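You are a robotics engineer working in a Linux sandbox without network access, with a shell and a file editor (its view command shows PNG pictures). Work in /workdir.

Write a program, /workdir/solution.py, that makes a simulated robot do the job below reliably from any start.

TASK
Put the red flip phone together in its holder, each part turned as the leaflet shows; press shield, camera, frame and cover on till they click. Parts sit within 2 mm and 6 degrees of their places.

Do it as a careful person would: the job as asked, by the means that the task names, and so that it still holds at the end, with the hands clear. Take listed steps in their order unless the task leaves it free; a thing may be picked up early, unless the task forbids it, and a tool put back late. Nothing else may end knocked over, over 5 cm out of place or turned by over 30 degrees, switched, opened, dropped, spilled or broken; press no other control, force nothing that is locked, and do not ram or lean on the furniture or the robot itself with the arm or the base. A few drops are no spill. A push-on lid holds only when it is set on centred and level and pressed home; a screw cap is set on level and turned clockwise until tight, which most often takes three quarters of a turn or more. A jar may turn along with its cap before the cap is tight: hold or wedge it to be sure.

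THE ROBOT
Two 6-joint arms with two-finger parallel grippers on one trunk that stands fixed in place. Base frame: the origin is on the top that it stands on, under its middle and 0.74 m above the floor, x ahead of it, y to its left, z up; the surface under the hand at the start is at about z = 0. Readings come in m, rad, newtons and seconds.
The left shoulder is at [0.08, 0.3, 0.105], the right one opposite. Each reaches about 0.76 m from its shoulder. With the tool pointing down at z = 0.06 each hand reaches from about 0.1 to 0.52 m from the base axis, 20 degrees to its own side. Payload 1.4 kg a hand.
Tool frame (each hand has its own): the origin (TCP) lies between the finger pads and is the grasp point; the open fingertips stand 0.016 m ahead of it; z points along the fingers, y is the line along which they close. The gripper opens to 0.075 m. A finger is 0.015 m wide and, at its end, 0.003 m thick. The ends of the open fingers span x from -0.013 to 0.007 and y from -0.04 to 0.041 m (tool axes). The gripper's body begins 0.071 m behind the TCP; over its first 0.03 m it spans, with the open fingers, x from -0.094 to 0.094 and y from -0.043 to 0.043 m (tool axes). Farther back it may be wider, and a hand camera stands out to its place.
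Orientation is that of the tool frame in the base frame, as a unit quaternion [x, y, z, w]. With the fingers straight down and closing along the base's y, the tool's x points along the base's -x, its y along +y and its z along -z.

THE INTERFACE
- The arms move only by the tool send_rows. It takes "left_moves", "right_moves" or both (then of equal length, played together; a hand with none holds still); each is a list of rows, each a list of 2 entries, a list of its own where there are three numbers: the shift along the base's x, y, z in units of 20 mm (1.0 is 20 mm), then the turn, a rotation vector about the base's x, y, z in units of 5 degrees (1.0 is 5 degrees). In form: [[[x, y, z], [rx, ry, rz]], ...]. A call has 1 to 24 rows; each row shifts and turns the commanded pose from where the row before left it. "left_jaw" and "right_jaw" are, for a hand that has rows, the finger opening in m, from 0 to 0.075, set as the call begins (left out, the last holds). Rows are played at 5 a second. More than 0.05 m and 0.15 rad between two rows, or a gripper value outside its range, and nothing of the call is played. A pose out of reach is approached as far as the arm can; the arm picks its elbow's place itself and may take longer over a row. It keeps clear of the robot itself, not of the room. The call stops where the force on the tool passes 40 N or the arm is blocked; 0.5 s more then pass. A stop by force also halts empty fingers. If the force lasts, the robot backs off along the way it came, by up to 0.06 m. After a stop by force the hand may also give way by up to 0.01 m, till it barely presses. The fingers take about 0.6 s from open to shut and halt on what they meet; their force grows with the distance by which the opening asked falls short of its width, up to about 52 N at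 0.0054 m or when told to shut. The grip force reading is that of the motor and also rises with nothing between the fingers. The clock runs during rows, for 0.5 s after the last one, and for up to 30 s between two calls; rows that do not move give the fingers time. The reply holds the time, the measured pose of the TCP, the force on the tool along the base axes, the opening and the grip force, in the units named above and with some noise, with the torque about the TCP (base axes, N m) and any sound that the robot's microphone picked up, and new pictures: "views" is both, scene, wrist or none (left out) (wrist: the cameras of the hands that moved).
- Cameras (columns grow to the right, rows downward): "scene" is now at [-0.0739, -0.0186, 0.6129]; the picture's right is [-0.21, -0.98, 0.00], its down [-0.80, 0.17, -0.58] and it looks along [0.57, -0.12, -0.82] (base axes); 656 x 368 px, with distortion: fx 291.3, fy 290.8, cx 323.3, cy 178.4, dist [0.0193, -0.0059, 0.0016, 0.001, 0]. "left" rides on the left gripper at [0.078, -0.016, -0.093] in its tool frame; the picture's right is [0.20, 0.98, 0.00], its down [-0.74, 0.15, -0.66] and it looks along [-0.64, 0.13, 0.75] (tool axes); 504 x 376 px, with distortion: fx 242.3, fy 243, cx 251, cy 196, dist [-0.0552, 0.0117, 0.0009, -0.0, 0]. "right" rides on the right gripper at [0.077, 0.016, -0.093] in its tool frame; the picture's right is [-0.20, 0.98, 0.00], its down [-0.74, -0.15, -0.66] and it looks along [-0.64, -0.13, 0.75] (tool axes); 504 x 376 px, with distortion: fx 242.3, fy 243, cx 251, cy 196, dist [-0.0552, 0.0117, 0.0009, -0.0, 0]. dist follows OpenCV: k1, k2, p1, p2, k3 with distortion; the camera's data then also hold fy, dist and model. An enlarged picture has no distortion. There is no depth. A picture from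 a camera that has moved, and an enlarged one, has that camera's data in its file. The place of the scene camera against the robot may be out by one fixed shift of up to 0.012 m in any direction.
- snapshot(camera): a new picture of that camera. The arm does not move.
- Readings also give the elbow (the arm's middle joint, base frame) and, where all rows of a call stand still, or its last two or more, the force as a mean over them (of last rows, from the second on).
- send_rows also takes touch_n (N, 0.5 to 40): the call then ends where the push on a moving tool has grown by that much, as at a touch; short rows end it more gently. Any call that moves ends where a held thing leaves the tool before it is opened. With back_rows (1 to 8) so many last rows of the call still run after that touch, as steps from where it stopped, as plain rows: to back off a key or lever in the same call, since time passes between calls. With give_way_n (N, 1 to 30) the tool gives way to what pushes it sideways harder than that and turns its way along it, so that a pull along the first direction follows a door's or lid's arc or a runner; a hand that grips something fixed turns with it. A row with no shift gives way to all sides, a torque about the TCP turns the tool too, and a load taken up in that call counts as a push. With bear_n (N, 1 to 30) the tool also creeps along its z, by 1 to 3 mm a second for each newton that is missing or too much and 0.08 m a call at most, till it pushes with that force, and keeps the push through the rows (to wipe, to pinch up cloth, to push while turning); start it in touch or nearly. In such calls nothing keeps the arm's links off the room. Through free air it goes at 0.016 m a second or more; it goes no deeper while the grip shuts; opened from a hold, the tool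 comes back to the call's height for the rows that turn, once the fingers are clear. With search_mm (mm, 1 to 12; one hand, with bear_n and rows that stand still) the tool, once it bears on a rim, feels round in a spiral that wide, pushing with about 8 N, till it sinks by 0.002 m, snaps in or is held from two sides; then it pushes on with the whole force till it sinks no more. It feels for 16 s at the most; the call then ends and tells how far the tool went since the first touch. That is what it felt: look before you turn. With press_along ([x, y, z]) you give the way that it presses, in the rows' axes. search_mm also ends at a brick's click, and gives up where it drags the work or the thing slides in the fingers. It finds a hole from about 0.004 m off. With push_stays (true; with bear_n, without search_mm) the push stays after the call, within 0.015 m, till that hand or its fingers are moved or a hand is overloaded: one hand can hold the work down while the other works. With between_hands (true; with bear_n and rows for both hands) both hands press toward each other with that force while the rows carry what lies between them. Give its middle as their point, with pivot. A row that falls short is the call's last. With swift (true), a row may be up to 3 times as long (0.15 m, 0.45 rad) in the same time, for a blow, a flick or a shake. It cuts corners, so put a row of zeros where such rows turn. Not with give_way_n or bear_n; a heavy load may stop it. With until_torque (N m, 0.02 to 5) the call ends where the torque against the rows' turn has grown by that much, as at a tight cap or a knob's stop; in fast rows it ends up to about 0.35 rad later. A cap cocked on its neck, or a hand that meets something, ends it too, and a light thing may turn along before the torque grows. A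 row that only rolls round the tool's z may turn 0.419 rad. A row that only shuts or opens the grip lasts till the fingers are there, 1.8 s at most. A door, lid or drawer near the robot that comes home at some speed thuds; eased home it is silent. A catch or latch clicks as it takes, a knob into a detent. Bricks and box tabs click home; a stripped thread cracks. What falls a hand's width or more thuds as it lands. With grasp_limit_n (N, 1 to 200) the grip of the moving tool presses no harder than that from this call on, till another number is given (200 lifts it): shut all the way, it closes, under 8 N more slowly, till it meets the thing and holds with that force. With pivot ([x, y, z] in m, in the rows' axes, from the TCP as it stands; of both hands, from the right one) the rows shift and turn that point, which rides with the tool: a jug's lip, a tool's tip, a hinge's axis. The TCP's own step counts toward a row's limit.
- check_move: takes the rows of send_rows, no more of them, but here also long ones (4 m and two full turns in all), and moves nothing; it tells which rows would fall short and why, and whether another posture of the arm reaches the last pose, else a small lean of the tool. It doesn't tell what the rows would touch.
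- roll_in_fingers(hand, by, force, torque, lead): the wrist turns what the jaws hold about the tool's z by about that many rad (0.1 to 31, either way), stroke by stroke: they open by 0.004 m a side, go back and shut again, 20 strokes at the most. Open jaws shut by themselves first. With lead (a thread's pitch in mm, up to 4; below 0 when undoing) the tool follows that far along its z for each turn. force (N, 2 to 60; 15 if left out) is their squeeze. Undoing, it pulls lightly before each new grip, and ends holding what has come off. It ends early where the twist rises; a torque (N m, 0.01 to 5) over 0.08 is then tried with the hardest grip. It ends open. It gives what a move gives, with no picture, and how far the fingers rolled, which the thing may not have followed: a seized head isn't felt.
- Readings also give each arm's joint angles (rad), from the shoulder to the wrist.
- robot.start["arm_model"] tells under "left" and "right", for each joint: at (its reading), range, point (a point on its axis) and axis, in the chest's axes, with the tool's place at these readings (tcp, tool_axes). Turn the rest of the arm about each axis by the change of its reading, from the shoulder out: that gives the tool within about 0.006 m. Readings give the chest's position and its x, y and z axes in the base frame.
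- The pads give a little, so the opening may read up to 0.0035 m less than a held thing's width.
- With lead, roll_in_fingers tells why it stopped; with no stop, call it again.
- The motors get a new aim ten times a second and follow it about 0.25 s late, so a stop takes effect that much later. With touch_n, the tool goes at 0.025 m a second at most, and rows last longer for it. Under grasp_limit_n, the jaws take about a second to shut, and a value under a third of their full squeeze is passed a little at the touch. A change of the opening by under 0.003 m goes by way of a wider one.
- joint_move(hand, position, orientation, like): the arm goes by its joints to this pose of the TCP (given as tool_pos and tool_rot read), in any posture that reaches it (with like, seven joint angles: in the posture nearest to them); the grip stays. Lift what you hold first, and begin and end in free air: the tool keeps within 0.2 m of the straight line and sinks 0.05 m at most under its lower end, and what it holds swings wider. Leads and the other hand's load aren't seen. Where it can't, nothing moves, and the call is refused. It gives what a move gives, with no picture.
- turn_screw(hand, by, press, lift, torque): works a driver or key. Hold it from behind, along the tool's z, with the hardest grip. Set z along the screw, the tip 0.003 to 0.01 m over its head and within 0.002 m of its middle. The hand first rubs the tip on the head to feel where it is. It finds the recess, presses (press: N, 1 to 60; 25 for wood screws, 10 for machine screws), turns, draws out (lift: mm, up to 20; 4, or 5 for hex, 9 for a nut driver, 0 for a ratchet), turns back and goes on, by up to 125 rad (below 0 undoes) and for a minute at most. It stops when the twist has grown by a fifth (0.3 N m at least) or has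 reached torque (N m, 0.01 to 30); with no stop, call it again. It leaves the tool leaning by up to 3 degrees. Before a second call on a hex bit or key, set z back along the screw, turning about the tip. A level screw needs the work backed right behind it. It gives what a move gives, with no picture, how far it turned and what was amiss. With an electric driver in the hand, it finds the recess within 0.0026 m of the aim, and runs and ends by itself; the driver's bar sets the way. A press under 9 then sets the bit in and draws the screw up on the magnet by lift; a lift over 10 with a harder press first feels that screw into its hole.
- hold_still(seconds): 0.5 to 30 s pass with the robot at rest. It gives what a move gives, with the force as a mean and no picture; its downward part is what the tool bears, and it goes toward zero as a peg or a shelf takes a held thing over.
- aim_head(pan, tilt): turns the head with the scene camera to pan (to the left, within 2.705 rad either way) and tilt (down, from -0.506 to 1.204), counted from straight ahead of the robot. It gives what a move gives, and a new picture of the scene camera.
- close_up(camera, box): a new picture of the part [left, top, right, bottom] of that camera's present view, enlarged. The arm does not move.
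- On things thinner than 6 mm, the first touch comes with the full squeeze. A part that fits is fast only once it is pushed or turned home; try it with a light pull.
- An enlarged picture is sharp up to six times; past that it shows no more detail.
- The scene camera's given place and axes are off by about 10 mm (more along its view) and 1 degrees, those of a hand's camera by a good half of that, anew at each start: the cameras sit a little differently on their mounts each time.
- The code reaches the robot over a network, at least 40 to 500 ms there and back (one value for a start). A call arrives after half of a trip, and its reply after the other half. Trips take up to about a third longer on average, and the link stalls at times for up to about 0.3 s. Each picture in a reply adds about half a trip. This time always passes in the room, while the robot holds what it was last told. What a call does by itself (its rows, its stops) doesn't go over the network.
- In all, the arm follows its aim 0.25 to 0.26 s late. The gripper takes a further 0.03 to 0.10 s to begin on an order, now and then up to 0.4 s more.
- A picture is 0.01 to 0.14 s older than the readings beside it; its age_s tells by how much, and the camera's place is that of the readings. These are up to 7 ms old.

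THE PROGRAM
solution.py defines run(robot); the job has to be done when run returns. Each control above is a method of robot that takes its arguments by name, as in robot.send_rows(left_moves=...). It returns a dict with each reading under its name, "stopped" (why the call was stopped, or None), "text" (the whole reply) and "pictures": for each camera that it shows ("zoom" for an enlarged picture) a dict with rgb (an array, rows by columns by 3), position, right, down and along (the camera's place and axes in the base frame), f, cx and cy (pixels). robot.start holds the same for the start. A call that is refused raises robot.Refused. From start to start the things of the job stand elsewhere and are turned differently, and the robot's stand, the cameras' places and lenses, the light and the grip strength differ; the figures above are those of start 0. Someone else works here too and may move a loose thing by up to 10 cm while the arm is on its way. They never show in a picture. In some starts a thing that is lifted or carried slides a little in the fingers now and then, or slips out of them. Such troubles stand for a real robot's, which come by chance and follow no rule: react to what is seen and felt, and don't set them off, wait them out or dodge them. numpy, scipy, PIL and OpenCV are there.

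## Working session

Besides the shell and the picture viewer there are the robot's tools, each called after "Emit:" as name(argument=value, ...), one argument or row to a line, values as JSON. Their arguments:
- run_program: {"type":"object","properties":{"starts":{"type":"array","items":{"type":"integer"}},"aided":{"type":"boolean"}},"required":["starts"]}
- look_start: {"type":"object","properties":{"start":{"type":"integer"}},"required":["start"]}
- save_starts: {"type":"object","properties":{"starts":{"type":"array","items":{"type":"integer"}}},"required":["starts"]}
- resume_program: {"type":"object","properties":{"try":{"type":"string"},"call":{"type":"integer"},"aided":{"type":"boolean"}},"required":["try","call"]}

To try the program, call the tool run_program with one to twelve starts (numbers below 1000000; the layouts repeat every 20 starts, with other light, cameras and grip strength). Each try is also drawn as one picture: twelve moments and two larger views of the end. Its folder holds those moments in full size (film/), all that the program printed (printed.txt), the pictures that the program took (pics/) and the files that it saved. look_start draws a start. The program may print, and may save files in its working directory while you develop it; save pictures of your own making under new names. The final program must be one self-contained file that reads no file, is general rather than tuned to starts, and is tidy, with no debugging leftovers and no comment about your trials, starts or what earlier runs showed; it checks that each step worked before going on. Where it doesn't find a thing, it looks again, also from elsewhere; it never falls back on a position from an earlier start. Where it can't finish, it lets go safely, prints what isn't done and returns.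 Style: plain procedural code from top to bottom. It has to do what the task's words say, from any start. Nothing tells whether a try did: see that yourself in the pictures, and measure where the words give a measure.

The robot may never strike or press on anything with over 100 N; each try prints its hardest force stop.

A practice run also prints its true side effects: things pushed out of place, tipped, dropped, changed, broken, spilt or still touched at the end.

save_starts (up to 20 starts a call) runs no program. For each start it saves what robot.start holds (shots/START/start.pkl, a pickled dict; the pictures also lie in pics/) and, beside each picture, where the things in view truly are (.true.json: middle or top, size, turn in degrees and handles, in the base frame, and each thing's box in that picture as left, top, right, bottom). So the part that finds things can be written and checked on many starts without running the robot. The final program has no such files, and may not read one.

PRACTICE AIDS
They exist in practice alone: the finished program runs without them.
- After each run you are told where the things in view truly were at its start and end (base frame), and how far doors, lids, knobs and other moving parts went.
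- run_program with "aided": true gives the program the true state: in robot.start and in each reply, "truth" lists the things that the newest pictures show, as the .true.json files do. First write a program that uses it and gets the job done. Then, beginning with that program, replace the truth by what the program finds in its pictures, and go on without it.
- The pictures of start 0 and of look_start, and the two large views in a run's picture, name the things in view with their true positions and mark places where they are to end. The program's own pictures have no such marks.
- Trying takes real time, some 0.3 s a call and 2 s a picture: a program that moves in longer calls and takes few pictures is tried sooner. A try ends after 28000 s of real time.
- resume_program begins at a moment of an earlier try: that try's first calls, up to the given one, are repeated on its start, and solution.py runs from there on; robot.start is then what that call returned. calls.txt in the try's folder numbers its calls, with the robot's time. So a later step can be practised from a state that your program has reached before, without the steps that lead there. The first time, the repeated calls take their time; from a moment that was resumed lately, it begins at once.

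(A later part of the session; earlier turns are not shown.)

```bash
cd /workdir; cat src/70_work.py
```

```text
# ---------------------------------------------------------------- the parts, in the leaflet's order
# base, seat: what a part sits on, and where. grip: x and z of the fingertips on it. squeeze: in N.
# Heights over the seat: rim, where the fingertips have to stop; lip, where the part lands if it is off.
# press: x of the place where it is pressed, for a part that clicks.

PARTS = {
    "housing": dict(base="holder", seat=pose(0, 0, 10), grip=(-3, 3), squeeze=25, rim=0, lip=2),
    "key mat": dict(base="housing", seat=pose(-14, 0, 7.5), grip=(-4, -1.5), squeeze=10, rim=8.2, lip=4),
    "board": dict(base="housing", seat=pose(0, 0, 11.5), grip=(-4, -3.2), squeeze=10, rim=1.5, lip=1.5),
    "shield": dict(base="board", seat=pose(22, 6, 1), grip=(-4, -0.8), squeeze=12, rim=0, lip=1.4, press=-1),
    "camera": dict(base="board", seat=pose(40, -13, 1.6), grip=(-3.2, 0.4), squeeze=12, rim=1.4, lip=1.4, press=-1),
    "sim": dict(base="board", seat=pose(-31, 0, 1), grip=(-4, -3), squeeze=5, rim=2.1, lip=2.1),
    "frame": dict(base="housing", seat=pose(0, 0, 11.15), grip=(0, 2.5), squeeze=25, rim=0, lip=1.85, press=10),
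    "ringer": dict(base="frame", seat=pose(35.05, 9.57, 5.1), grip=(-2.5, -0.8), squeeze=12, rim=3.9, lip=3.9),
    "battery": dict(base="frame", seat=pose(-20.15, 0, 2.3), grip=(-4, 0.5), squeeze=15, rim=6.6, lip=6.6),
    "cover": dict(base="frame", seat=pose(0, 0, 6.55), grip=(-4, -1.2), squeeze=15, rim=0, lip=2.4, press=0),
}
CARRY = 56  # height of the fingertips between places
MOST_LEAN = 38  # degrees by which the fingers may lean with the gripper's body clear of the table
STANCES = (270, 360), (200, 250), (120, 520)  # where the hands wait while the scene camera looks
GRID = np.stack(np.broadcast_arrays(np.arange(60, 520, 4)[:, None], np.arange(-480, 480, 4), 0), -1)  # on the table


def seat_of(job, name):
    """A part's place in the holder's axes."""
    return job["seated"][PARTS[name]["base"]] @ PARTS[name]["seat"]


def lodge(job, name, T):
    """Notes a part as seated at a pose in the holder's axes, as far as the play of its seat allows."""
    play = 0.15 if "press" in PARTS[name] else 0.6
    limit = play * np.array([1, 1, 0, 0, 0, 2.4 / SHAPES[name]["size"][0]])
    seat = seat_of(job, name)
    job["seated"][name] = seat @ from_twist(np.clip(to_twist(inv(seat) @ T), -limit, limit))


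def latched(arm, name):
    return "press" in PARTS[name] and clicked(arm)


def forget_sounds(job):
    for arm in job["arms"]:
        job["popped"] |= "pop" in arm["sounds"]
        arm["sounds"] = []


def at_height(T, height):
    return shifted(T, (0, 0, height - T[2, 3]))


def flat(T):
    return pose(*T[:3, 3], yaw_of(T))


def is_large(thing):
    """Whether one picture of the thing tells how far off it is and how it is tilted."""
    return max(thing["size"]) > 40


def yaw_play(name):
    """By how many degrees a fit may turn a part: the round ringer keeps whatever turn it has."""
    return 0.01 if name == "ringer" else 6


def chance_share(name):
    """The share of a part's edges that may agree with something else by chance."""
    return {"housing": 0.4, "frame": 0.4, "ringer": 0.42, "camera": 0.6, "sim": 0.55, "battery": 0.56}.get(name, 0.5)


def on_table(T):
    """Whether a pose is at a height at which a part can lie."""
    return -10 < T[2, 3] < 42


def on_leaflet(job, T):
    """Whether a place is on the leaflet behind the holder, whose pictures look like the parts."""
    x, y, _ = (T - job["holder"])[:3, 3]
    return x > 150 and abs(y) < 270


def turns_for(name, limit):
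    return [0] if name == "ringer" else range(-limit, limit + 1, 3)


def gap(name, off):
    """By how much the worst corner of a part is off to a side, with the part's pose in the axes of its seat."""
    corners = SHAPES[name]["corners"][::2] * (name != "ringer")
    return np.abs(apply(off, corners) - corners)[:, :2].max()


# ---------------------------------------------------------------- choosing an arm


def grasp_of(name, lean, turn):
    """The hand's pose in a part's axes."""
    x, z = PARTS[name]["grip"]
    return pose(yaw=turn) @ pose(x, 0, z, 0, -lean)


def reaches(arm, hand):
    return arm["side"] * hand[1, 3] > -170 and all(joints_for(arm, at_height(hand, z))[1] > 7.5 for z in (5, 45))


def choose_grasp(arms, name, places, turn=0):
    """The arm that holds a part most easily at all these poses, and its grasp; or None."""
    choices = []
    for arm in arms:
        for lean in range(4, MOST_LEAN + 1, 2):
            grasp = grasp_of(name, lean, turn)
            if all(reaches(arm, flat(T) @ grasp) for T in places):
                choices.append((lean - arm["side"] * places[0][1, 3] / 15, arm, grasp))
                break
    return min(choices, key=lambda choice: choice[0])[1:] if choices else None


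def plan_grasp(job, arms, name, T):
    """An arm and a grasp that take a part to its seat, else such as can at least move it; or None."""
    return (choose_grasp(arms, name, [T, job["holder"] @ seat_of(job, name)])
            or choose_grasp(arms, name, [T], 180) or choose_grasp(arms, name, [T]))


def extents(name, grasp):
    """A part's length along the fingers' ends, and its width between them."""
    length, width, _ = SHAPES[name]["size"]
    return (length, width) if abs(grasp[1, 1]) > 0.7 else (width, length)


def grasps_for(job, arm, name, T):
    """An arm's grasps for a lying part, in the order in which to try them: across it and along it, then off its middle.

    Where the part lies on a slant, the jaws had better close along a level line, and the fingers stay upright.
    """
    plans = [plan_grasp(job, [arm], name, T)]
    if SHAPES[name]["size"][0] < 68:
        plans.append(choose_grasp([arm], name, [T], 90) or choose_grasp([arm], name, [T], -90))
    ways = [plan[1] for plan in plans if plan][::-1 if abs(T[2, 1]) > abs(T[2, 0]) + 0.25 else 1]
    grasps = []
    for aside in (0, -1, 1, -0.5, 0.5):
        for way in ways:
            along = flat(way)[:3, 0]
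            shift = aside * max(extents(name, way)[0] / 2 - 7, 4) - 3.5 * abs(aside)
            grasps.append(shifted(way, shift * along) @ pose(pitch=np.degrees(np.arcsin(T[2, :3] @ along))))
    return grasps


def opening_for(job, name, ground, grasp, misses):
    """The opening with which to go round a part: narrow where it may lie close to something else."""
    roomy = is_large(ground) and not job["trail"] and misses < 2
    slope = abs((job["places"][name] @ grasp)[2, 1])
    return extents(name, grasp)[1] + ((18, 10) if roomy else (9, 4.5))[misses % 2] + 2 * slope * SHAPES[name]["size"][2]


def park(arm, stance=STANCES[0]):
    if np.linalg.norm(step_between(arm["hand"], parking(arm, *stance))[:3]) > 20:
        rise(arm, CARRY)
        travel(arm, parking(arm, *stance))


def call_arm(job, arm):
    job["arm"] = arm
    for other in job["arms"]:
        if other is not arm:
            park(other)
    rise(arm, CARRY)


# ---------------------------------------------------------------- fetching a part


def waiting(job, rest):
    """The parts that belong on a rest and are not yet in the phone, with their poses on it."""
    return {name: pose(0, y, REST_HEIGHT) for name, y in RESTS[rest].items() if name not in job["seated"]}


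def spot_holder(job, view):
    """Seeks the empty holder in a survey. Its size there tells how far the scene camera's given place is off."""
    thing = SHAPES["holder"]
    yellow_block = dict(thing, edges=thing["edges"][thing["edges"][:, 6] == YELLOW[0]])
    _, T = max((spot(view, thing, height)[0] for height in (-20, 5, 30)), key=lambda hit: hit[0])
    T, share, _ = sight(view, thing, T, [-2, 0, 2])
    note("holder", share, T)
    if share > 0.55:
        T = search(view, yellow_block, flat(T), 3, [0, 180], 0.8)[0][1]
        ray = (T - view["camera"])[:3, 3]
        job["scene_shift"] = -ray * T[2, 3] / ray[2]
        job["holder"] = shifted(T, job["scene_shift"])


def look_around(job, stance):
    """Surveys the work place, and notes where the rests hold their parts."""
    for arm in job["arms"]:
        park(arm, stance)
    view = survey(job["robot"])
    if job["holder"] is None:
        spot_holder(job, view)
    job["survey"] = dict(view, camera=shifted(view["camera"], job["scene_shift"]))
    for rest in RESTS:
        if waiting(job, rest):
            score, T = spot(job["survey"], laden(rest, waiting(job, rest)), 0)[0]
            note("rest", score, T)
            if score > 0.5:
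                job["places"].update({name: T @ place for name, place in waiting(job, rest).items()})


def find_holder(job):
    """Finds the holder in a survey, and then with each hand's camera."""
    thing = SHAPES["holder"]
    for stance in STANCES:
        job["holder"] = None
        look_around(job, stance)
        if job["holder"] is None:
            continue
        for arm in job["arms"]:
            call_arm(job, arm)
            travel(arm, job["holder"] @ pose(10, 0, CARRY + 10))
            T, share, _ = sight(look(arm, thing, job["holder"], 45), thing, job["holder"], range(-8, 9, 2))
            note("holder " + arm["name"], share, T)
            if share > 0.5:
                arm["holder"] = level(arm, T)
        if all("holder" in arm for arm in job["arms"]):
            return
    raise Mishap("the holder is nowhere to be seen")


def leads(job, name):
    """Poses at which a part may lie.

    First where it was last known to be, unless grasps there keep failing; then where new surveys show its like,
    and along the way on which it was lost.
    """
    last = job["places"].get(name)
    known = [] if last is None else [at_height(last, np.clip(last[2, 3], 0, 30))]
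    doubted = job["misses"] % 8 == 6
    yield from known * (not doubted)
    for stance in STANCES:
        look_around(job, stance)
        hits = [hit for hit in spot(job["survey"], SHAPES[name], 6) if not on_leaflet(job, hit[1])]
        for score, T in hits[:2]:
            note("lead", score, T)
            if score > max(0.5, hits[0][0] - 0.1):
                yield T if last is None else same_way(name, T, last)
        yield from (job["trail"] + known * doubted) * (stance == STANCES[0])


def same_way(name, T, before):
    """Of the poses in which a symmetric part looks alike, the one that is turned least from before."""
    period = {"shield": 180, "camera": 90, "ringer": 1}.get(name, 360)
    return T @ pose(yaw=period * round(wrap(yaw_of(before) - yaw_of(T)) / period))


def on_its_rest(job, view, name, guess):
    """A part's pose, and the laden rest in the part's axes, if the view shows it lying there; else None.

    The rest is fitted with the part at its usual place; also without it, if it is small and may have been shifted.
    """
    found, best = None, 0
    for rest in RESTS:
        parts = waiting(job, rest)
        others = {other: T for other, T in parts.items() if other != name}
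        for load in ([parts] if is_large(SHAPES[name]) else [parts, others]) * (name in parts):
            place = sight(view, laden(rest, load, parts[name]), guess, range(-6, 7, 2))[0]
            under = place @ inv(parts[name])
            outline_share = fit([view], SHAPES[rest], under, spread(0.1, 0.1, 0.1, 0.1), 0.7)[1]
            T, share, _ = track([view], SHAPES[name], place, spread(3, 0.003, 0.003, yaw_play(name)), turns_for(name, 12))
            note("on rest", share, inv(place) @ T, outline_share)
            if outline_share > 0.25 and share > 0.78 and tilt_of(T) < MOST_SKEW and share + outline_share > best + 0.15:
                found, best = (T, laden(rest, {**others, name: inv(under) @ T}, inv(under) @ T)), share + outline_share
    return found


def slants(thing):
    """Ways in which a dropped thing may lean on something."""
    length, width, _ = thing["size"]
    return [slant for sign in (1, -1)
            for slant in (pose(pitch=sign * min(1700 / length, 40)), pose(roll=sign * min(1400 / width, 40)))]


def recognise(job, arm, name, guess):
    """Looks for a part under the hand. Gives its pose and its ground: the thing to steer by, None if it is not there."""
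    thing = SHAPES[name]
    view = look(arm, thing, guess, 45)
    found = None if job["trail"] else on_its_rest(job, view, name, guess)
    if found:
        return level(arm, found[0]), found[1]
    guesses = [guess] + [flat(guess) @ slant for slant in slants(thing) if job["trail"] and name != "camera"]
    turns = turns_for(name, 18 if is_large(thing) and not job["trail"] else 84)
    T, share, _ = max((sight(view, thing, T, turns) for T in guesses), key=lambda result: result[1])
    note("alone", share, T)
    if share > 0.4:
        T, share, _ = track([look(arm, thing, T, 9)], thing, T, spread(5, 5, 10, yaw_play(name)), turns_for(name, 3))
        note("closer", share, T)
    return same_way(name, T, guess), thing if share > chance_share(name) + 0.17 and on_table(T) else None


def find_part(job, name):
    """Brings a hand over a part. Gives its arm, a grasp and the part's ground."""
    for guess in leads(job, name):
        plan = plan_grasp(job, job["arms"], name, guess)
        if plan:
            arm, grasp = plan
            call_arm(job, arm)
            travel(arm, at_height(flat(guess) @ grasp, CARRY), opening=75)
            T, ground = recognise(job, arm, name, guess)
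            if ground:
                job["places"][name] = T
                return arm, grasp, ground
    raise Mishap(f"the {name} is not to be found within reach")


def fetch(job, name):
    """Finds a part and picks it up. After misses it takes hold lower, with another opening, and elsewhere."""
    arm, grasp, ground = find_part(job, name)
    T, misses = job["places"][name], job["misses"]
    if name == "board" and job["trail"] and misses > 1 and job["drags"] < 3:
        job["misses"], job["drags"] = 0, job["drags"] + 1
        return drag_board(job, arm)
    job["misses"] += 1
    grasps = grasps_for(job, arm, name, T) or [grasp]
    grasp = shifted(grasps[misses // 2 % len(grasps)], (0, 0, -1.2 * (misses % 2)))
    note("grasp " + arm["name"], misses, grasp)
    if abs(yaw_of(inv(arm["hand"]) @ T @ grasp)) > 25:
        travel(arm, at_height(T @ grasp, CARRY))
        job["places"][name] = sight(look(arm, ground, T, 45), ground, T, turns_for(name, 6))[0]
    send(arm, [STILL], opening_for(job, name, ground, grasp, misses))
    pick_up(job, arm, name, ground, grasp)
    job["misses"] = 0


def see_lying(arm, name, T, ground):
    """Measures a part anew that lies under the hand, together with its ground."""
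    thing, alone = SHAPES[name], ground is SHAPES[name]
    view = look(arm, thing, T, 12 if alone or is_large(thing) else 30)
    T, share, _ = track([view], ground, T, spread(5, 5, 1, min(2, yaw_play(name)) if alone else 2))
    if share < 0.45 or not on_table(T):
        raise Mishap(f"the {name} is no longer where it was")
    return T if alone else level(arm, T)


def steer(job, arm, name, ground, grasp, height, tolerance, bias):
< truncated lines 340-481 >
...3], yaw_of(grasp), -np.clip(np.degrees(np.arcsin(grasp[2, 0])), -2, MOST_LEAN))
    for place in free_places(job, arm, name):
        for yaw in sorted(range(-150, 151, 15), key=abs):
            T = pose(*place, yaw)
            if reaches(arm, T @ grasp) and all(
                    choose_grasp(job["arms"], name, [T @ pose(yaw=play)]) for play in (-12, 12)):
                note("put down", 0, T)
                job["shunned"].append(place)
                travel(arm, at_height(T @ grasp, CARRY), pace=GENTLE)
                settle(arm, step_between(arm["hand"], at_height(T, 10) @ grasp))
                bear_down(arm, TOUCH + 2, 28)
                let_go(job, arm, name)
                job["shunned"].pop()
                return
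    raise Mishap(f"there is no room to put the {name} down")


def let_go(job, arm, name):
    if not latched(arm, name):
        ease_off(arm)
    job["places"][name], job["held"] = flat(arm["hand"] @ job["held"]), None
    send(arm, [STILL] * 3, job["width"] + 6)
    rise(arm, CARRY)


# ---------------------------------------------------------------- fitting a part


def assembly(job, name, off):
    """The holder with the parts seated so far. A part that lies loose in it, off its seat, only hides what is under it."""
    parts = [(SHAPES[other], T) for other, T in job["seated"].items() if other != "holder"]
    if off is not None:
        size = np.add(SHAPES[name]["size"], [2, 2, 1])
        parts.append((make_thing(size, [np.zeros((0, 11))], [box(0, 0, *size)]), seat_of(job, name) @ off))
    return piled(SHAPES["holder"], parts)


def see_phone(job, arm, name, off=None):
    """Measures the holder against the hand and the seated parts against the holder. Gives the pose of a part's seat.

    That part is in the hand, or lies at a pose off its seat.
    """
    rigid, results = assembly(job, name, off), []
    loose = dict(rigid, play=[0.3] + [0.08] * (len(job["seated"]) - 1))
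    for margin in (10, 30):
        view = look(arm, SHAPES["holder"], arm["holder"], margin)
        if off is None:
            view = without(view, SHAPES[name], arm["hand"] @ job["held"])
        if results:
            T = sight(view, rigid, arm["holder"], range(-8, 9, 2))[0]
        else:
            T = track([view], rigid, arm["holder"], spread(5, 5, 1, 2))[0]
        results.append(fit([view], loose, T, spread(5, 5, 1, 2), 1.4))
        if results[-1][1] > 0.55:
            break
    T, share, slides = max(results, key=lambda result: result[1])
    if share < 0.4:
        raise Mishap("the holder is not in sight")
    slides = [pose(x, y, 0, np.degrees(turn)) for x, y, turn in slides]
    arm["holder"] = level(arm, T) @ slides[0]
    for other, slide in zip(PARTS, slides[1:]):
        lodge(job, other, inv(slides[0]) @ slide @ job["seated"][other])
    return arm["holder"] @ seat_of(job, name)


def set_in(job, arm, name):
    """Carries the held part over its seat, lowers it again and again till it has landed true, and lets go."""
    part = PARTS[name]
    travel(arm, at_height(arm["holder"] @ seat_of(job, name) @ inv(job["held"]), CARRY), pace=GENTLE)
    home = 0.4 if "press" in part else part["lip"] - 1.1
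    landings = pushes = 0
    for tries in range(32):
        see_held(job, arm, name)
        seat = see_phone(job, arm, name)
        off = inv(seat) @ arm["hand"] @ job["held"]
        tips = apply(inv(job["held"]), [[x, y * arm["opening"] / 2, 0] for x in (0, 14) for y in (-1, 1)])
        lowest = max(part["rim"] - tips[:, 2].min(), 0)
        height, error = off[2, 3], gap(name, off)
        note("set", lowest, off, error, arm=arm)
        sunk = height < part["lip"] - 1.1 and error < 1.2
        true = lowest - 2.3 < height < max(lowest, part["lip"]) + 0.8 and error < 0.3 + 0.025 * landings
        may_sink = lowest < part["lip"] - 1.2 and pushes < 3
        if latched(arm, name) or (height < home and error < 1.2) or ((true or sunk) and not may_sink):
            return let_go(job, arm, name)
        if may_sink and (sunk or height < part["lip"] + 1.5 and error < 0.55):
            gone = bear_down(arm, 15, 9) if "press" in part else bear_down(arm, TOUCH, 4)
            pushes += 1
            off = inv(see_phone(job, arm, name)) @ arm["hand"] @ job["held"]
            note("pushed", gone, off, gap(name, off), arm=arm)
            if latched(arm, name) or off[2, 3] < home and gap(name, off) < 1.2:
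                return let_go(job, arm, name)
            settle(arm, upward(gone))
            continue
        aim = inv(seat) @ within_reach(arm, seat @ inv(job["held"])) @ job["held"]
        aim[:3, 3] = 0
        if tilt_of(aim) > 9 or tilt_of(job["held"]) > MOST_LEAN + 4:
            raise Mishap(f"the {name} has swung too far in the fingers")
        near = tries > 0 and error < 3 and tilt_of(inv(aim) @ off) < 1.5 + 0.2 * tries and height < 18
        landings += near
        correct(arm, step_between(arm["hand"], seat @ at_height(aim, lowest - 1.2 if near else 13) @ inv(job["held"])))
    raise Mishap(f"the {name} does not come to its seat")


def inspect(job, arm, name):
    """Looks at a part in the phone from two sides. Gives its pose in the axes of its seat, or None."""
    thing, views = SHAPES[name], []
    for yaw in (-60, 0):
        travel(arm, at_height(arm["holder"] @ seat_of(job, name) @ pose(yaw=arm["side"] * yaw), CARRY), opening=75)
        try:
            view = look(arm, thing, see_phone(job, arm, name, np.eye(4)), 12)
        except Mishap:
            return None
        holder = fit([view], assembly(job, name, np.eye(4)), arm["holder"], spread(0.2, 0.2, 0.05, 0.05), 1)[0]
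        views.append(dict(view, camera=inv(holder @ seat_of(job, name)) @ view["camera"]))
    off, share, _ = track(views, thing, np.eye(4), spread(5, 5, 8, yaw_play(name)), turns_for(name, 12))
    note("result", share, off, gap(name, off))
    return off if share > chance_share(name) else None


def touch_down(job, arm, name, off, where, opening=1):
    """Brings the fingertips to just over a part in the phone, at this x and y on it."""
    point = apply(off, [*where[:2], SHAPES[name]["size"][2]])
    seat = arm["holder"] @ seat_of(job, name)
    send(arm, [STILL] * 2, opening)
    height, tolerance = 9, 2.5 if is_large(SHAPES[name]) else 1.2
    for tries in range(12):
        goal = shifted(within_reach(arm, seat @ pose(*point + [0, 0, 25], 0, -15)), (0, 0, height - 25))
        error = step_between(arm["hand"], goal)
        note("touch", height, error, arm=arm)
        aside = np.abs(error[:2]).max()
        if height < 9 and aside < tolerance + 0.1 * tries and (error[2] > -2.5 or arm["push"] > TOUCH):
            return
        if height == 9 and aside < 3 and error[2] > -6:
            height, error = 1.5, error + upward(-7.5)
        correct(arm, error)
        seat = see_phone(job, arm, name, off)
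    raise Mishap(f"the fingertips do not get onto the {name}")


def nudge(job, arm, name, off, tries):
    """Slides a part that has caught on a rim toward its seat, with a light touch on its raised edge or its worse end.

    The soft arm has to be led by some mm more than the part is to move. The frame is touched astride its window.
    """
    size, clicks = np.array(SHAPES[name]["size"]), "press" in PARTS[name]
    if tilt_of(off) > 2.5 and not clicks:
        uphill = off[2, :2] * size[:2] / np.linalg.norm(off[2, :2] * size[:2])
        where = uphill * (size[:2] / 2 + (-1.5 if name == "sim" else 3 - 2 * (tries % 2))) + [3 * min(uphill[0], 0), 0]
        way = -uphill * (13 + 3 * tries)
    else:
        ends = np.array([[-0.2, 0, 0], [0.2, 0, 0]]) * size[0] * is_large(SHAPES[name])
        where = max(ends, key=lambda end: abs(apply(off, end)[1]))
        way = (where - apply(off, where))[:2]
        way += (6 + 2.5 * tries if clicks else 12 + 5 * tries) * np.clip(2 * way, -1, 1)
    touch_down(job, arm, name, off, where, 39 if name == "frame" else 1)
    note("nudge", 0, np.r_[way, 0, 0, 0, 0], arm=arm)
    if not clicks:
        bear_down(arm, TOUCH - 1, 10)
    before = arm["hand"]  # note
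    look(arm, SHAPES[name], arm["holder"] @ seat_of(job, name), 12)  # note
    send(arm, [STILL] * 4 + straight(np.r_[arm["holder"][:3, :2] @ way, 0, 0, 0], 1.5), bear_n=3, press_along=[0, 0, -1])
    note("slid", 0, step_between(before, arm["hand"]), arm=arm)
    look(arm, SHAPES[name], arm["holder"] @ seat_of(job, name), 12)  # note
    rise(arm, CARRY)


def press(job, arm, name, off):
    """Presses a part till it clicks; a long one on after that, so that it is down at both ends."""
    touch_down(job, arm, name, off, (PARTS[name]["press"], 0))
    bear_down(arm, 10 if clicked(arm) else 20, 28)
    if is_large(SHAPES[name]):
        bear_down(arm, 24, 24)
    note("press", clicked(arm), inv(arm["holder"] @ seat_of(job, name)) @ arm["hand"], arm=arm)
    rise(arm, CARRY + 10)


def bed_in(job, arm, name):
    """Gets a part that lies in the phone fully into its seat. Tells whether that could be done.

    A click may go unheard, so a part also counts as latched if it stays down after a full press.
    The camera would latch askew as well, so it is never slid, and is pressed only if it lies square.
    """
    part, thing = PARTS[name], SHAPES[name]
    nudges, pressed = 0, False
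    for tries in range(10):
        off = inspect(job, arm, name)
        if off is None:
            off = inspect(job, arm, name)
        if off is None:
            break
        job["places"][name] = arm["holder"] @ seat_of(job, name) @ off
        highest = apply(off, thing["corners"][::2])[:, 2].max()
        near = gap(name, off) < (2.5 if is_large(thing) else 1.6)
        down = near and -1.2 < highest < np.clip(0.6 * part["lip"], 1.1, 1.7) + 0.08 * min(tries, 5)
        if "press" in part:
            down &= off[2, 3] < 0.6 + 0.25 * clicked(arm) and (pressed or clicked(arm) and not is_large(thing))
        if down:
            lodge(job, name, seat_of(job, name) @ off)
            return True
        pressed = "press" in part and near and not pressed
        if name == "camera":
            pressed = pressed and abs(yaw_of(off)) < 3.3 or near and (clicked(arm) or off[2, 3] < 0.5)
        if pressed:
            press(job, arm, name, off)
        elif name != "camera" and gap(name, off) < 7 and nudges < 4:
            nudge(job, arm, name, off, nudges)
            nudges += 1
        else:
            break
    return False


def press_again(job, arm, name):
    """After a pop, presses the latched parts anew that lie open beside or under the part just fitted."""
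    for other, part in PARTS.items():
        if other == name:
            break
        if "press" in part and name != "cover" and PARTS[name]["base"] in (other, part["base"]):
            forget_sounds(job)
            press(job, arm, other, np.eye(4))
    forget_sounds(job)
    job["popped"] = False


# ---------------------------------------------------------------- the job


def advance(job, name):
    """Takes the next step with a part, going by where it is now."""
    arm, held = job["arm"], job["held"]
    seat = job["holder"] @ seat_of(job, name)
    if name in job["seated"]:
        press_again(job, arm, name)
    elif held is None:
        at_seat = name in job["places"] and np.linalg.norm((job["places"][name] - seat)[:2, 3]) < 45
        if not (at_seat and bed_in(job, arm, name)):
            fetch(job, name)
    elif abs(yaw_of(held)) < 45 and tilt_of(held) < MOST_LEAN + 4 and job["offers"] < 3:
        job["offers"] += 1
        set_in(job, arm, name)
    else:
        put_down(job, arm, name)


def note_loss(job, name):
    """If the part has left the fingers, it lies under the hand or somewhere along the way that the hand came."""
    arm = job["arm"]
    if job["held"] is not None and not holds(job, arm):
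        here = at_height(flat(arm["hand"] @ job["held"]), 10)
        back = to_twist(inv(here) @ flat(job["places"][name]))
        count = int(np.linalg.norm(back[:2]) / 55 + 0.7)
        job["trail"] = [here @ from_twist(back * (k + 1) / count) for k in range(count)] + [here]
        job["places"][name], job["held"] = here, None


def recover(job, name):
    """After a mishap: notes whether the part is still held, and gets the hand clear."""
    arm = job["arm"]
    send(arm, [STILL] * 2)
    note_loss(job, name)
    if job["held"] is None and arm["opening"] > 3:
        send(arm, [STILL] * 2, max(arm["opening"], job["width"]) + 6)
    rise(arm, CARRY)


def fit_part(job, name):
    job["misses"], job["trail"], upsets = 0, [], 0
    for _ in range(40):
        try:
            (recover if upsets else advance)(job, name)
            upsets = 0
        except (Mishap, job["robot"].Refused) as trouble:
            print(f"{name}: {trouble}")
            upsets = (upsets + 1) % 3
        if name in job["seated"] and not upsets:
            forget_sounds(job)
            if not job["popped"]:
                return
    raise Mishap(f"the {name} could not be fitted")


def make_job(robot):
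    """What is known of the work.

    places: where loose parts lie. seated: poses in the holder's axes. held: the held part's pose in the hand's axes.
    misses: failed grasps at the present part. offers: tries to set it in since it was grasped.
    width: its width between the fingers. trail: where it has been since it was lifted.
    """
    arms = [make_arm(robot, name) for name in ("left", "right")]
    return {"robot": robot, "arms": arms, "arm": arms[0], "places": {}, "seated": {"holder": np.eye(4)}, "held": None,
            "holder": None, "scene_shift": np.zeros(3), "misses": 0, "offers": 0, "trail": [], "shunned": [],
            "width": 0, "drags": 0, "popped": False}


def prepare(job):
    for _ in range(3):
        try:
            for arm in job["arms"]:
                find_fingertips(arm)
            return find_holder(job)
        except (Mishap, job["robot"].Refused) as trouble:
            print(trouble)
    raise Mishap("the work place could not be made out")


def clear_hands(job, name):
    """Lays down what is still held, and takes both hands out of the way."""
    for attempt in range(4):
        try:
            if job["held"] is not None and attempt < 2:
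                put_down(job, job["arm"], name)
            elif job["held"] is not None:
                bear_down(job["arm"], TOUCH + 2, 70)
                let_go(job, job["arm"], name)
            for arm in job["arms"]:
                park(arm)
            return
        except (Mishap, job["robot"].Refused) as trouble:
            print(trouble)


def run(robot):
    job, name = make_job(robot), None
    try:
        prepare(job)
        for name in PARTS:
            fit_part(job, name)
    except (Mishap, robot.Refused) as trouble:
        print(trouble)
    clear_hands(job, name)
    undone = [name for name in PARTS if name not in job["seated"]]
    print("Not fitted: " + ", ".join(undone) if undone else "The phone is put together.")
```

```bash
cd /workdir; sed -n 338,485p src/70_work.py
```

```text
def steer(job, arm, name, ground, grasp, height, tolerance, bias):
    """Brings the fingertips over their grasp of a lying part, to a height on it or as far down as they get."""
    for tries in range(10):
        goal = shifted(job["places"][name] @ grasp, (0, 0, height - grasp[2, 3]))
        error = step_between(arm["hand"], within_reach(arm, goal))
        note("pick", height, error, arm=arm)
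        own = np.r_[error[:3] @ flat(goal)[:3, :3], np.degrees(error[3:]) @ flat(goal)[:3, :3]]
        too_high = max(SHAPES[name]["size"][2] + 2.5, 6.5) + 6 * abs(goal[2, 1])
        if arm["push"] > TOUCH and tries > 0 and height - own[2] > too_high:
            break
        if arm["push"] > TOUCH and tries > 1:
            own[2] = max(own[2], 0)
        if (np.abs(own) < np.multiply(tolerance, 1 + tries / 6)).all():
            return
        correct(arm, error)
        job["places"][name] = shifted(see_lying(arm, name, shifted(job["places"][name], -bias), ground), bias)
    raise Mishap(f"the fingers do not get round the {name}")


def pick_up(job, arm, name, ground, grasp):
    """Steers the open fingers down round a part, shuts them and lifts it.

    Beside a small part that lies flat and alone they first feel for the ground. They sink by about 1 mm as they shut.
    Where they stand on something, they follow it down as they close in, and squeeze only once they bear on it less.
    """
    job["width"], bias = extents(name, grasp)[1], np.zeros(3)
    steer(job, arm, name, ground, grasp, SHAPES[name]["size"][2] + 8, [3, 2.5, 4, 2, 2, 3], bias)
    if not is_large(ground) and tilt_of(job["places"][name]) < 10:
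        steer(job, arm, name, ground, grasp, 2, [2.5, 2, 1.5, 2, 2, 3], bias)
        gone = bear_down(arm, TOUCH, 9)
        T = see_lying(arm, name, job["places"][name], ground)
        if arm["push"] >= TOUCH:
            bias = (along_sight(arm, T, arm["hand"][:3, 3], T[:3, 2]) - T)[:3, 3]
            bias *= np.linalg.norm(bias) < 5
        note("bias", gone, np.r_[bias, 0, 0, 0], arm=arm)
        settle(arm, upward(gone))
        job["places"][name] = shifted(see_lying(arm, name, T, ground), bias)
    steer(job, arm, name, ground, grasp, grasp[2, 3] + 0.9, [1.5, 0.6 if name == "sim" else 1.1, 0.6, 0.7, 1, 1.5], bias)
    before = arm["hand"]  # note
    grounded = arm["push"] > TOUCH and ground is SHAPES[name]
    if grounded:
        send(arm, [STILL] * 2, job["width"] + 3)
        bear_down(arm, TOUCH + 3, 5)
    send(arm, [STILL] * 5, job["width"] - 5, grasp_limit_n=PARTS[name]["squeeze"])
    if grounded:
        send(arm, [STILL] * 4 + straight(upward(1 + max(arm["push"], 0) / 3), 1) + [STILL] * 6)
    held = inv(arm["hand"]) @ job["places"][name]
    note("shut", arm["opening"], inv(held), step_between(before, arm["hand"])[2], arm=arm)
    if not spans(job, arm):
        raise Mishap(f"the fingers have not shut on the {name}")
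    job["held"], job["offers"], job["trail"] = shifted(held, (0, -held[1, 3], 0)), 0, [job["places"][name]]
    forget_sounds(job)
    rise(arm, CARRY)
    see_held(job, arm, name)


def spans(job, arm):
    return -3.5 < arm["opening"] - job["width"] < 1.5


def holds(job, arm):
    return spans(job, arm) and arm["squeeze"] > 1


def see_held(job, arm, name):
    """Measures how the part sits in the hand. It may have slid or swung in the fingers.

    The phone's edges mislead a free fit of a small part, so over the phone it may only slide along the fingers.
    """
    thing, guess = SHAPES[name], arm["hand"] @ job["held"]
    guided = job["offers"] > 0 and not is_large(thing)
    free = spread(2, 3, 6, yaw_play(name))
    for margin, swings, deviation, enough in ((7, [0], spread(0.1, 3, 0.5, 0.1) if guided else free, 0.55),
                                              (22, [0, -15, 15, -30, 30], free, 0.45)):
        if not holds(job, arm):
            break
        view = look(arm, thing, guess, margin)
        T, share, _ = max((track([view], thing, arm["hand"] @ pose(pitch=swing) @ job["held"], deviation,
                                 turns_for(name, 0 if guided else 3)) for swing in swings), key=lambda result: result[1])
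        if guided:
            T = along_sight(arm, T, guess[:3, 3], arm["hand"][:3, 0])
        note("raw", share, inv(T) @ arm["hand"], arm["opening"])
        held = inv(arm["hand"]) @ T
        if share > enough and abs(held[1, 3]) < 3:
            job["held"] = held
            return
    raise Mishap(f"the {name} is not in the hand as it was")


def room_map(job, arm, name):
    """How far each grid point is from anything that the last survey shows on the blue mat, this part left out."""
    view = dict(job["survey"], camera=shifted(job["survey"]["camera"], [*(arm["holder"] - job["holder"])[:2, 3], 0]))
    top = sample(cv2.GaussianBlur(view["image"], (0, 0), 2), pixels(view, apply(inv(view["camera"]), GRID)))
    blueness = (top[..., 2] - top[..., 0]) / top.sum(2).clip(1)
    bare = blueness > np.percentile(blueness, [25, 85]).mean()
    score, shown = search(view, SHAPES[name], at_height(flat(job["places"][name]), 0), 30, [-4, 0, 4], 1.5)[0]
    if score > 0.5:
        bare |= (np.abs(apply(inv(shown), GRID)[..., :2]) < np.array(SHAPES[name]["size"][:2]) / 2 + 14).all(2)
    note("room", score, shown)
    return 4 * cv2.distanceTransform(cv2.medianBlur(np.pad(bare, 3).astype(np.uint8), 5), cv2.DIST_L2, 5)[3:-3, 3:-3]


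def drag_board(job, arm):
    """Pulls the board toward the bare mat by its SIM socket, lengthwise or downhill. It is too thin to grasp on a slant."""
    T, thing, room = job["places"]["board"], SHAPES["board"], room_map(job, arm, "board")
    socket, downhill = pose(-34), -np.sign(T[2, 1]) * (tilt_of(T) > 5)
    choices = []
    for x, y in ((0, 0), (0, 25 * downhill), (0, 40 * downhill), (-40, 0), (-70, 0), (-100, 0), (-130, 0)):
        goal = flat(T) @ pose(x, y)
        plan = choose_grasp([arm], "board", [T @ socket, goal @ socket])
        cells = (apply(goal, thing["edges"][None, :, :3]) - GRID[0, 0])[..., 1::-1] / 4
        if plan:
            choices.append((np.minimum(sample(room, cells), 12).mean() - np.hypot(x, y) / 100, goal, socket @ plan[1]))
    if not choices:
        raise Mishap("the board cannot be pulled clear")
    _, goal, hook = max(choices, key=lambda choice: choice[0])
    note("drag", 0, inv(flat(T)) @ goal)
    send(arm, [STILL] * 2, 1)
    for height in (11, 2):
        steer(job, arm, "board", thing, hook, height, [2.5, 2.5, 0.5 + height / 3, 3, 3, 3], np.zeros(3))
    for step in straight(step_between(flat(T), goal), 35):
        send(arm, [STILL] * 4 + straight(step, 3), bear_n=3, press_along=[0, 0, -1])
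        guess = job["places"]["board"] = shifted(job["places"]["board"], step[:3])
        T, share, _ = sight(look(arm, thing, guess, 30), thing, guess, turns_for("board", 18))
        note("dragged", share, inv(T) @ arm["hand"], arm=arm)
        if share < 0.5 or np.linalg.norm((T @ hook - arm["hand"])[:2, 3]) > 14:
            break
        job["places"]["board"] = T
    rise(arm, CARRY)


def free_places(job, arm, name):
    """Places on the bare mat for a part, the best first: roomy, and near to where it came from."""
    merit = np.minimum(room_map(job, arm, name), 85) - 0.05 * np.linalg.norm(GRID - job["places"][name][:3, 3], axis=2)
    for centre, radius in [(other["points"][0], 195) for other in job["arms"]] + [(place, 50) for place in job["shunned"]]:
        merit[np.linalg.norm((GRID - centre)[..., :2], axis=2) < radius] = -np.inf
    return GRID[::4, ::4].reshape(-1, 3)[np.argsort(-merit[::4, ::4].ravel())[:150]]


def put_down(job, arm, name):
    """Lays the held part on the mat, turned so that it can be taken from there to its seat."""
    grasp = inv(job["held"])
    grasp = pose(*grasp[:3, 3], yaw_of(grasp), -np.clip(np.degrees(np.arcsin(grasp[2, 0])), -2, MOST_LEAN))
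    for place in free_places(job, arm, name):
        for yaw in sorted(range(-150, 151, 15), key=abs):
            T = pose(*place, yaw)
            if reaches(arm, T @ grasp) and all(
```

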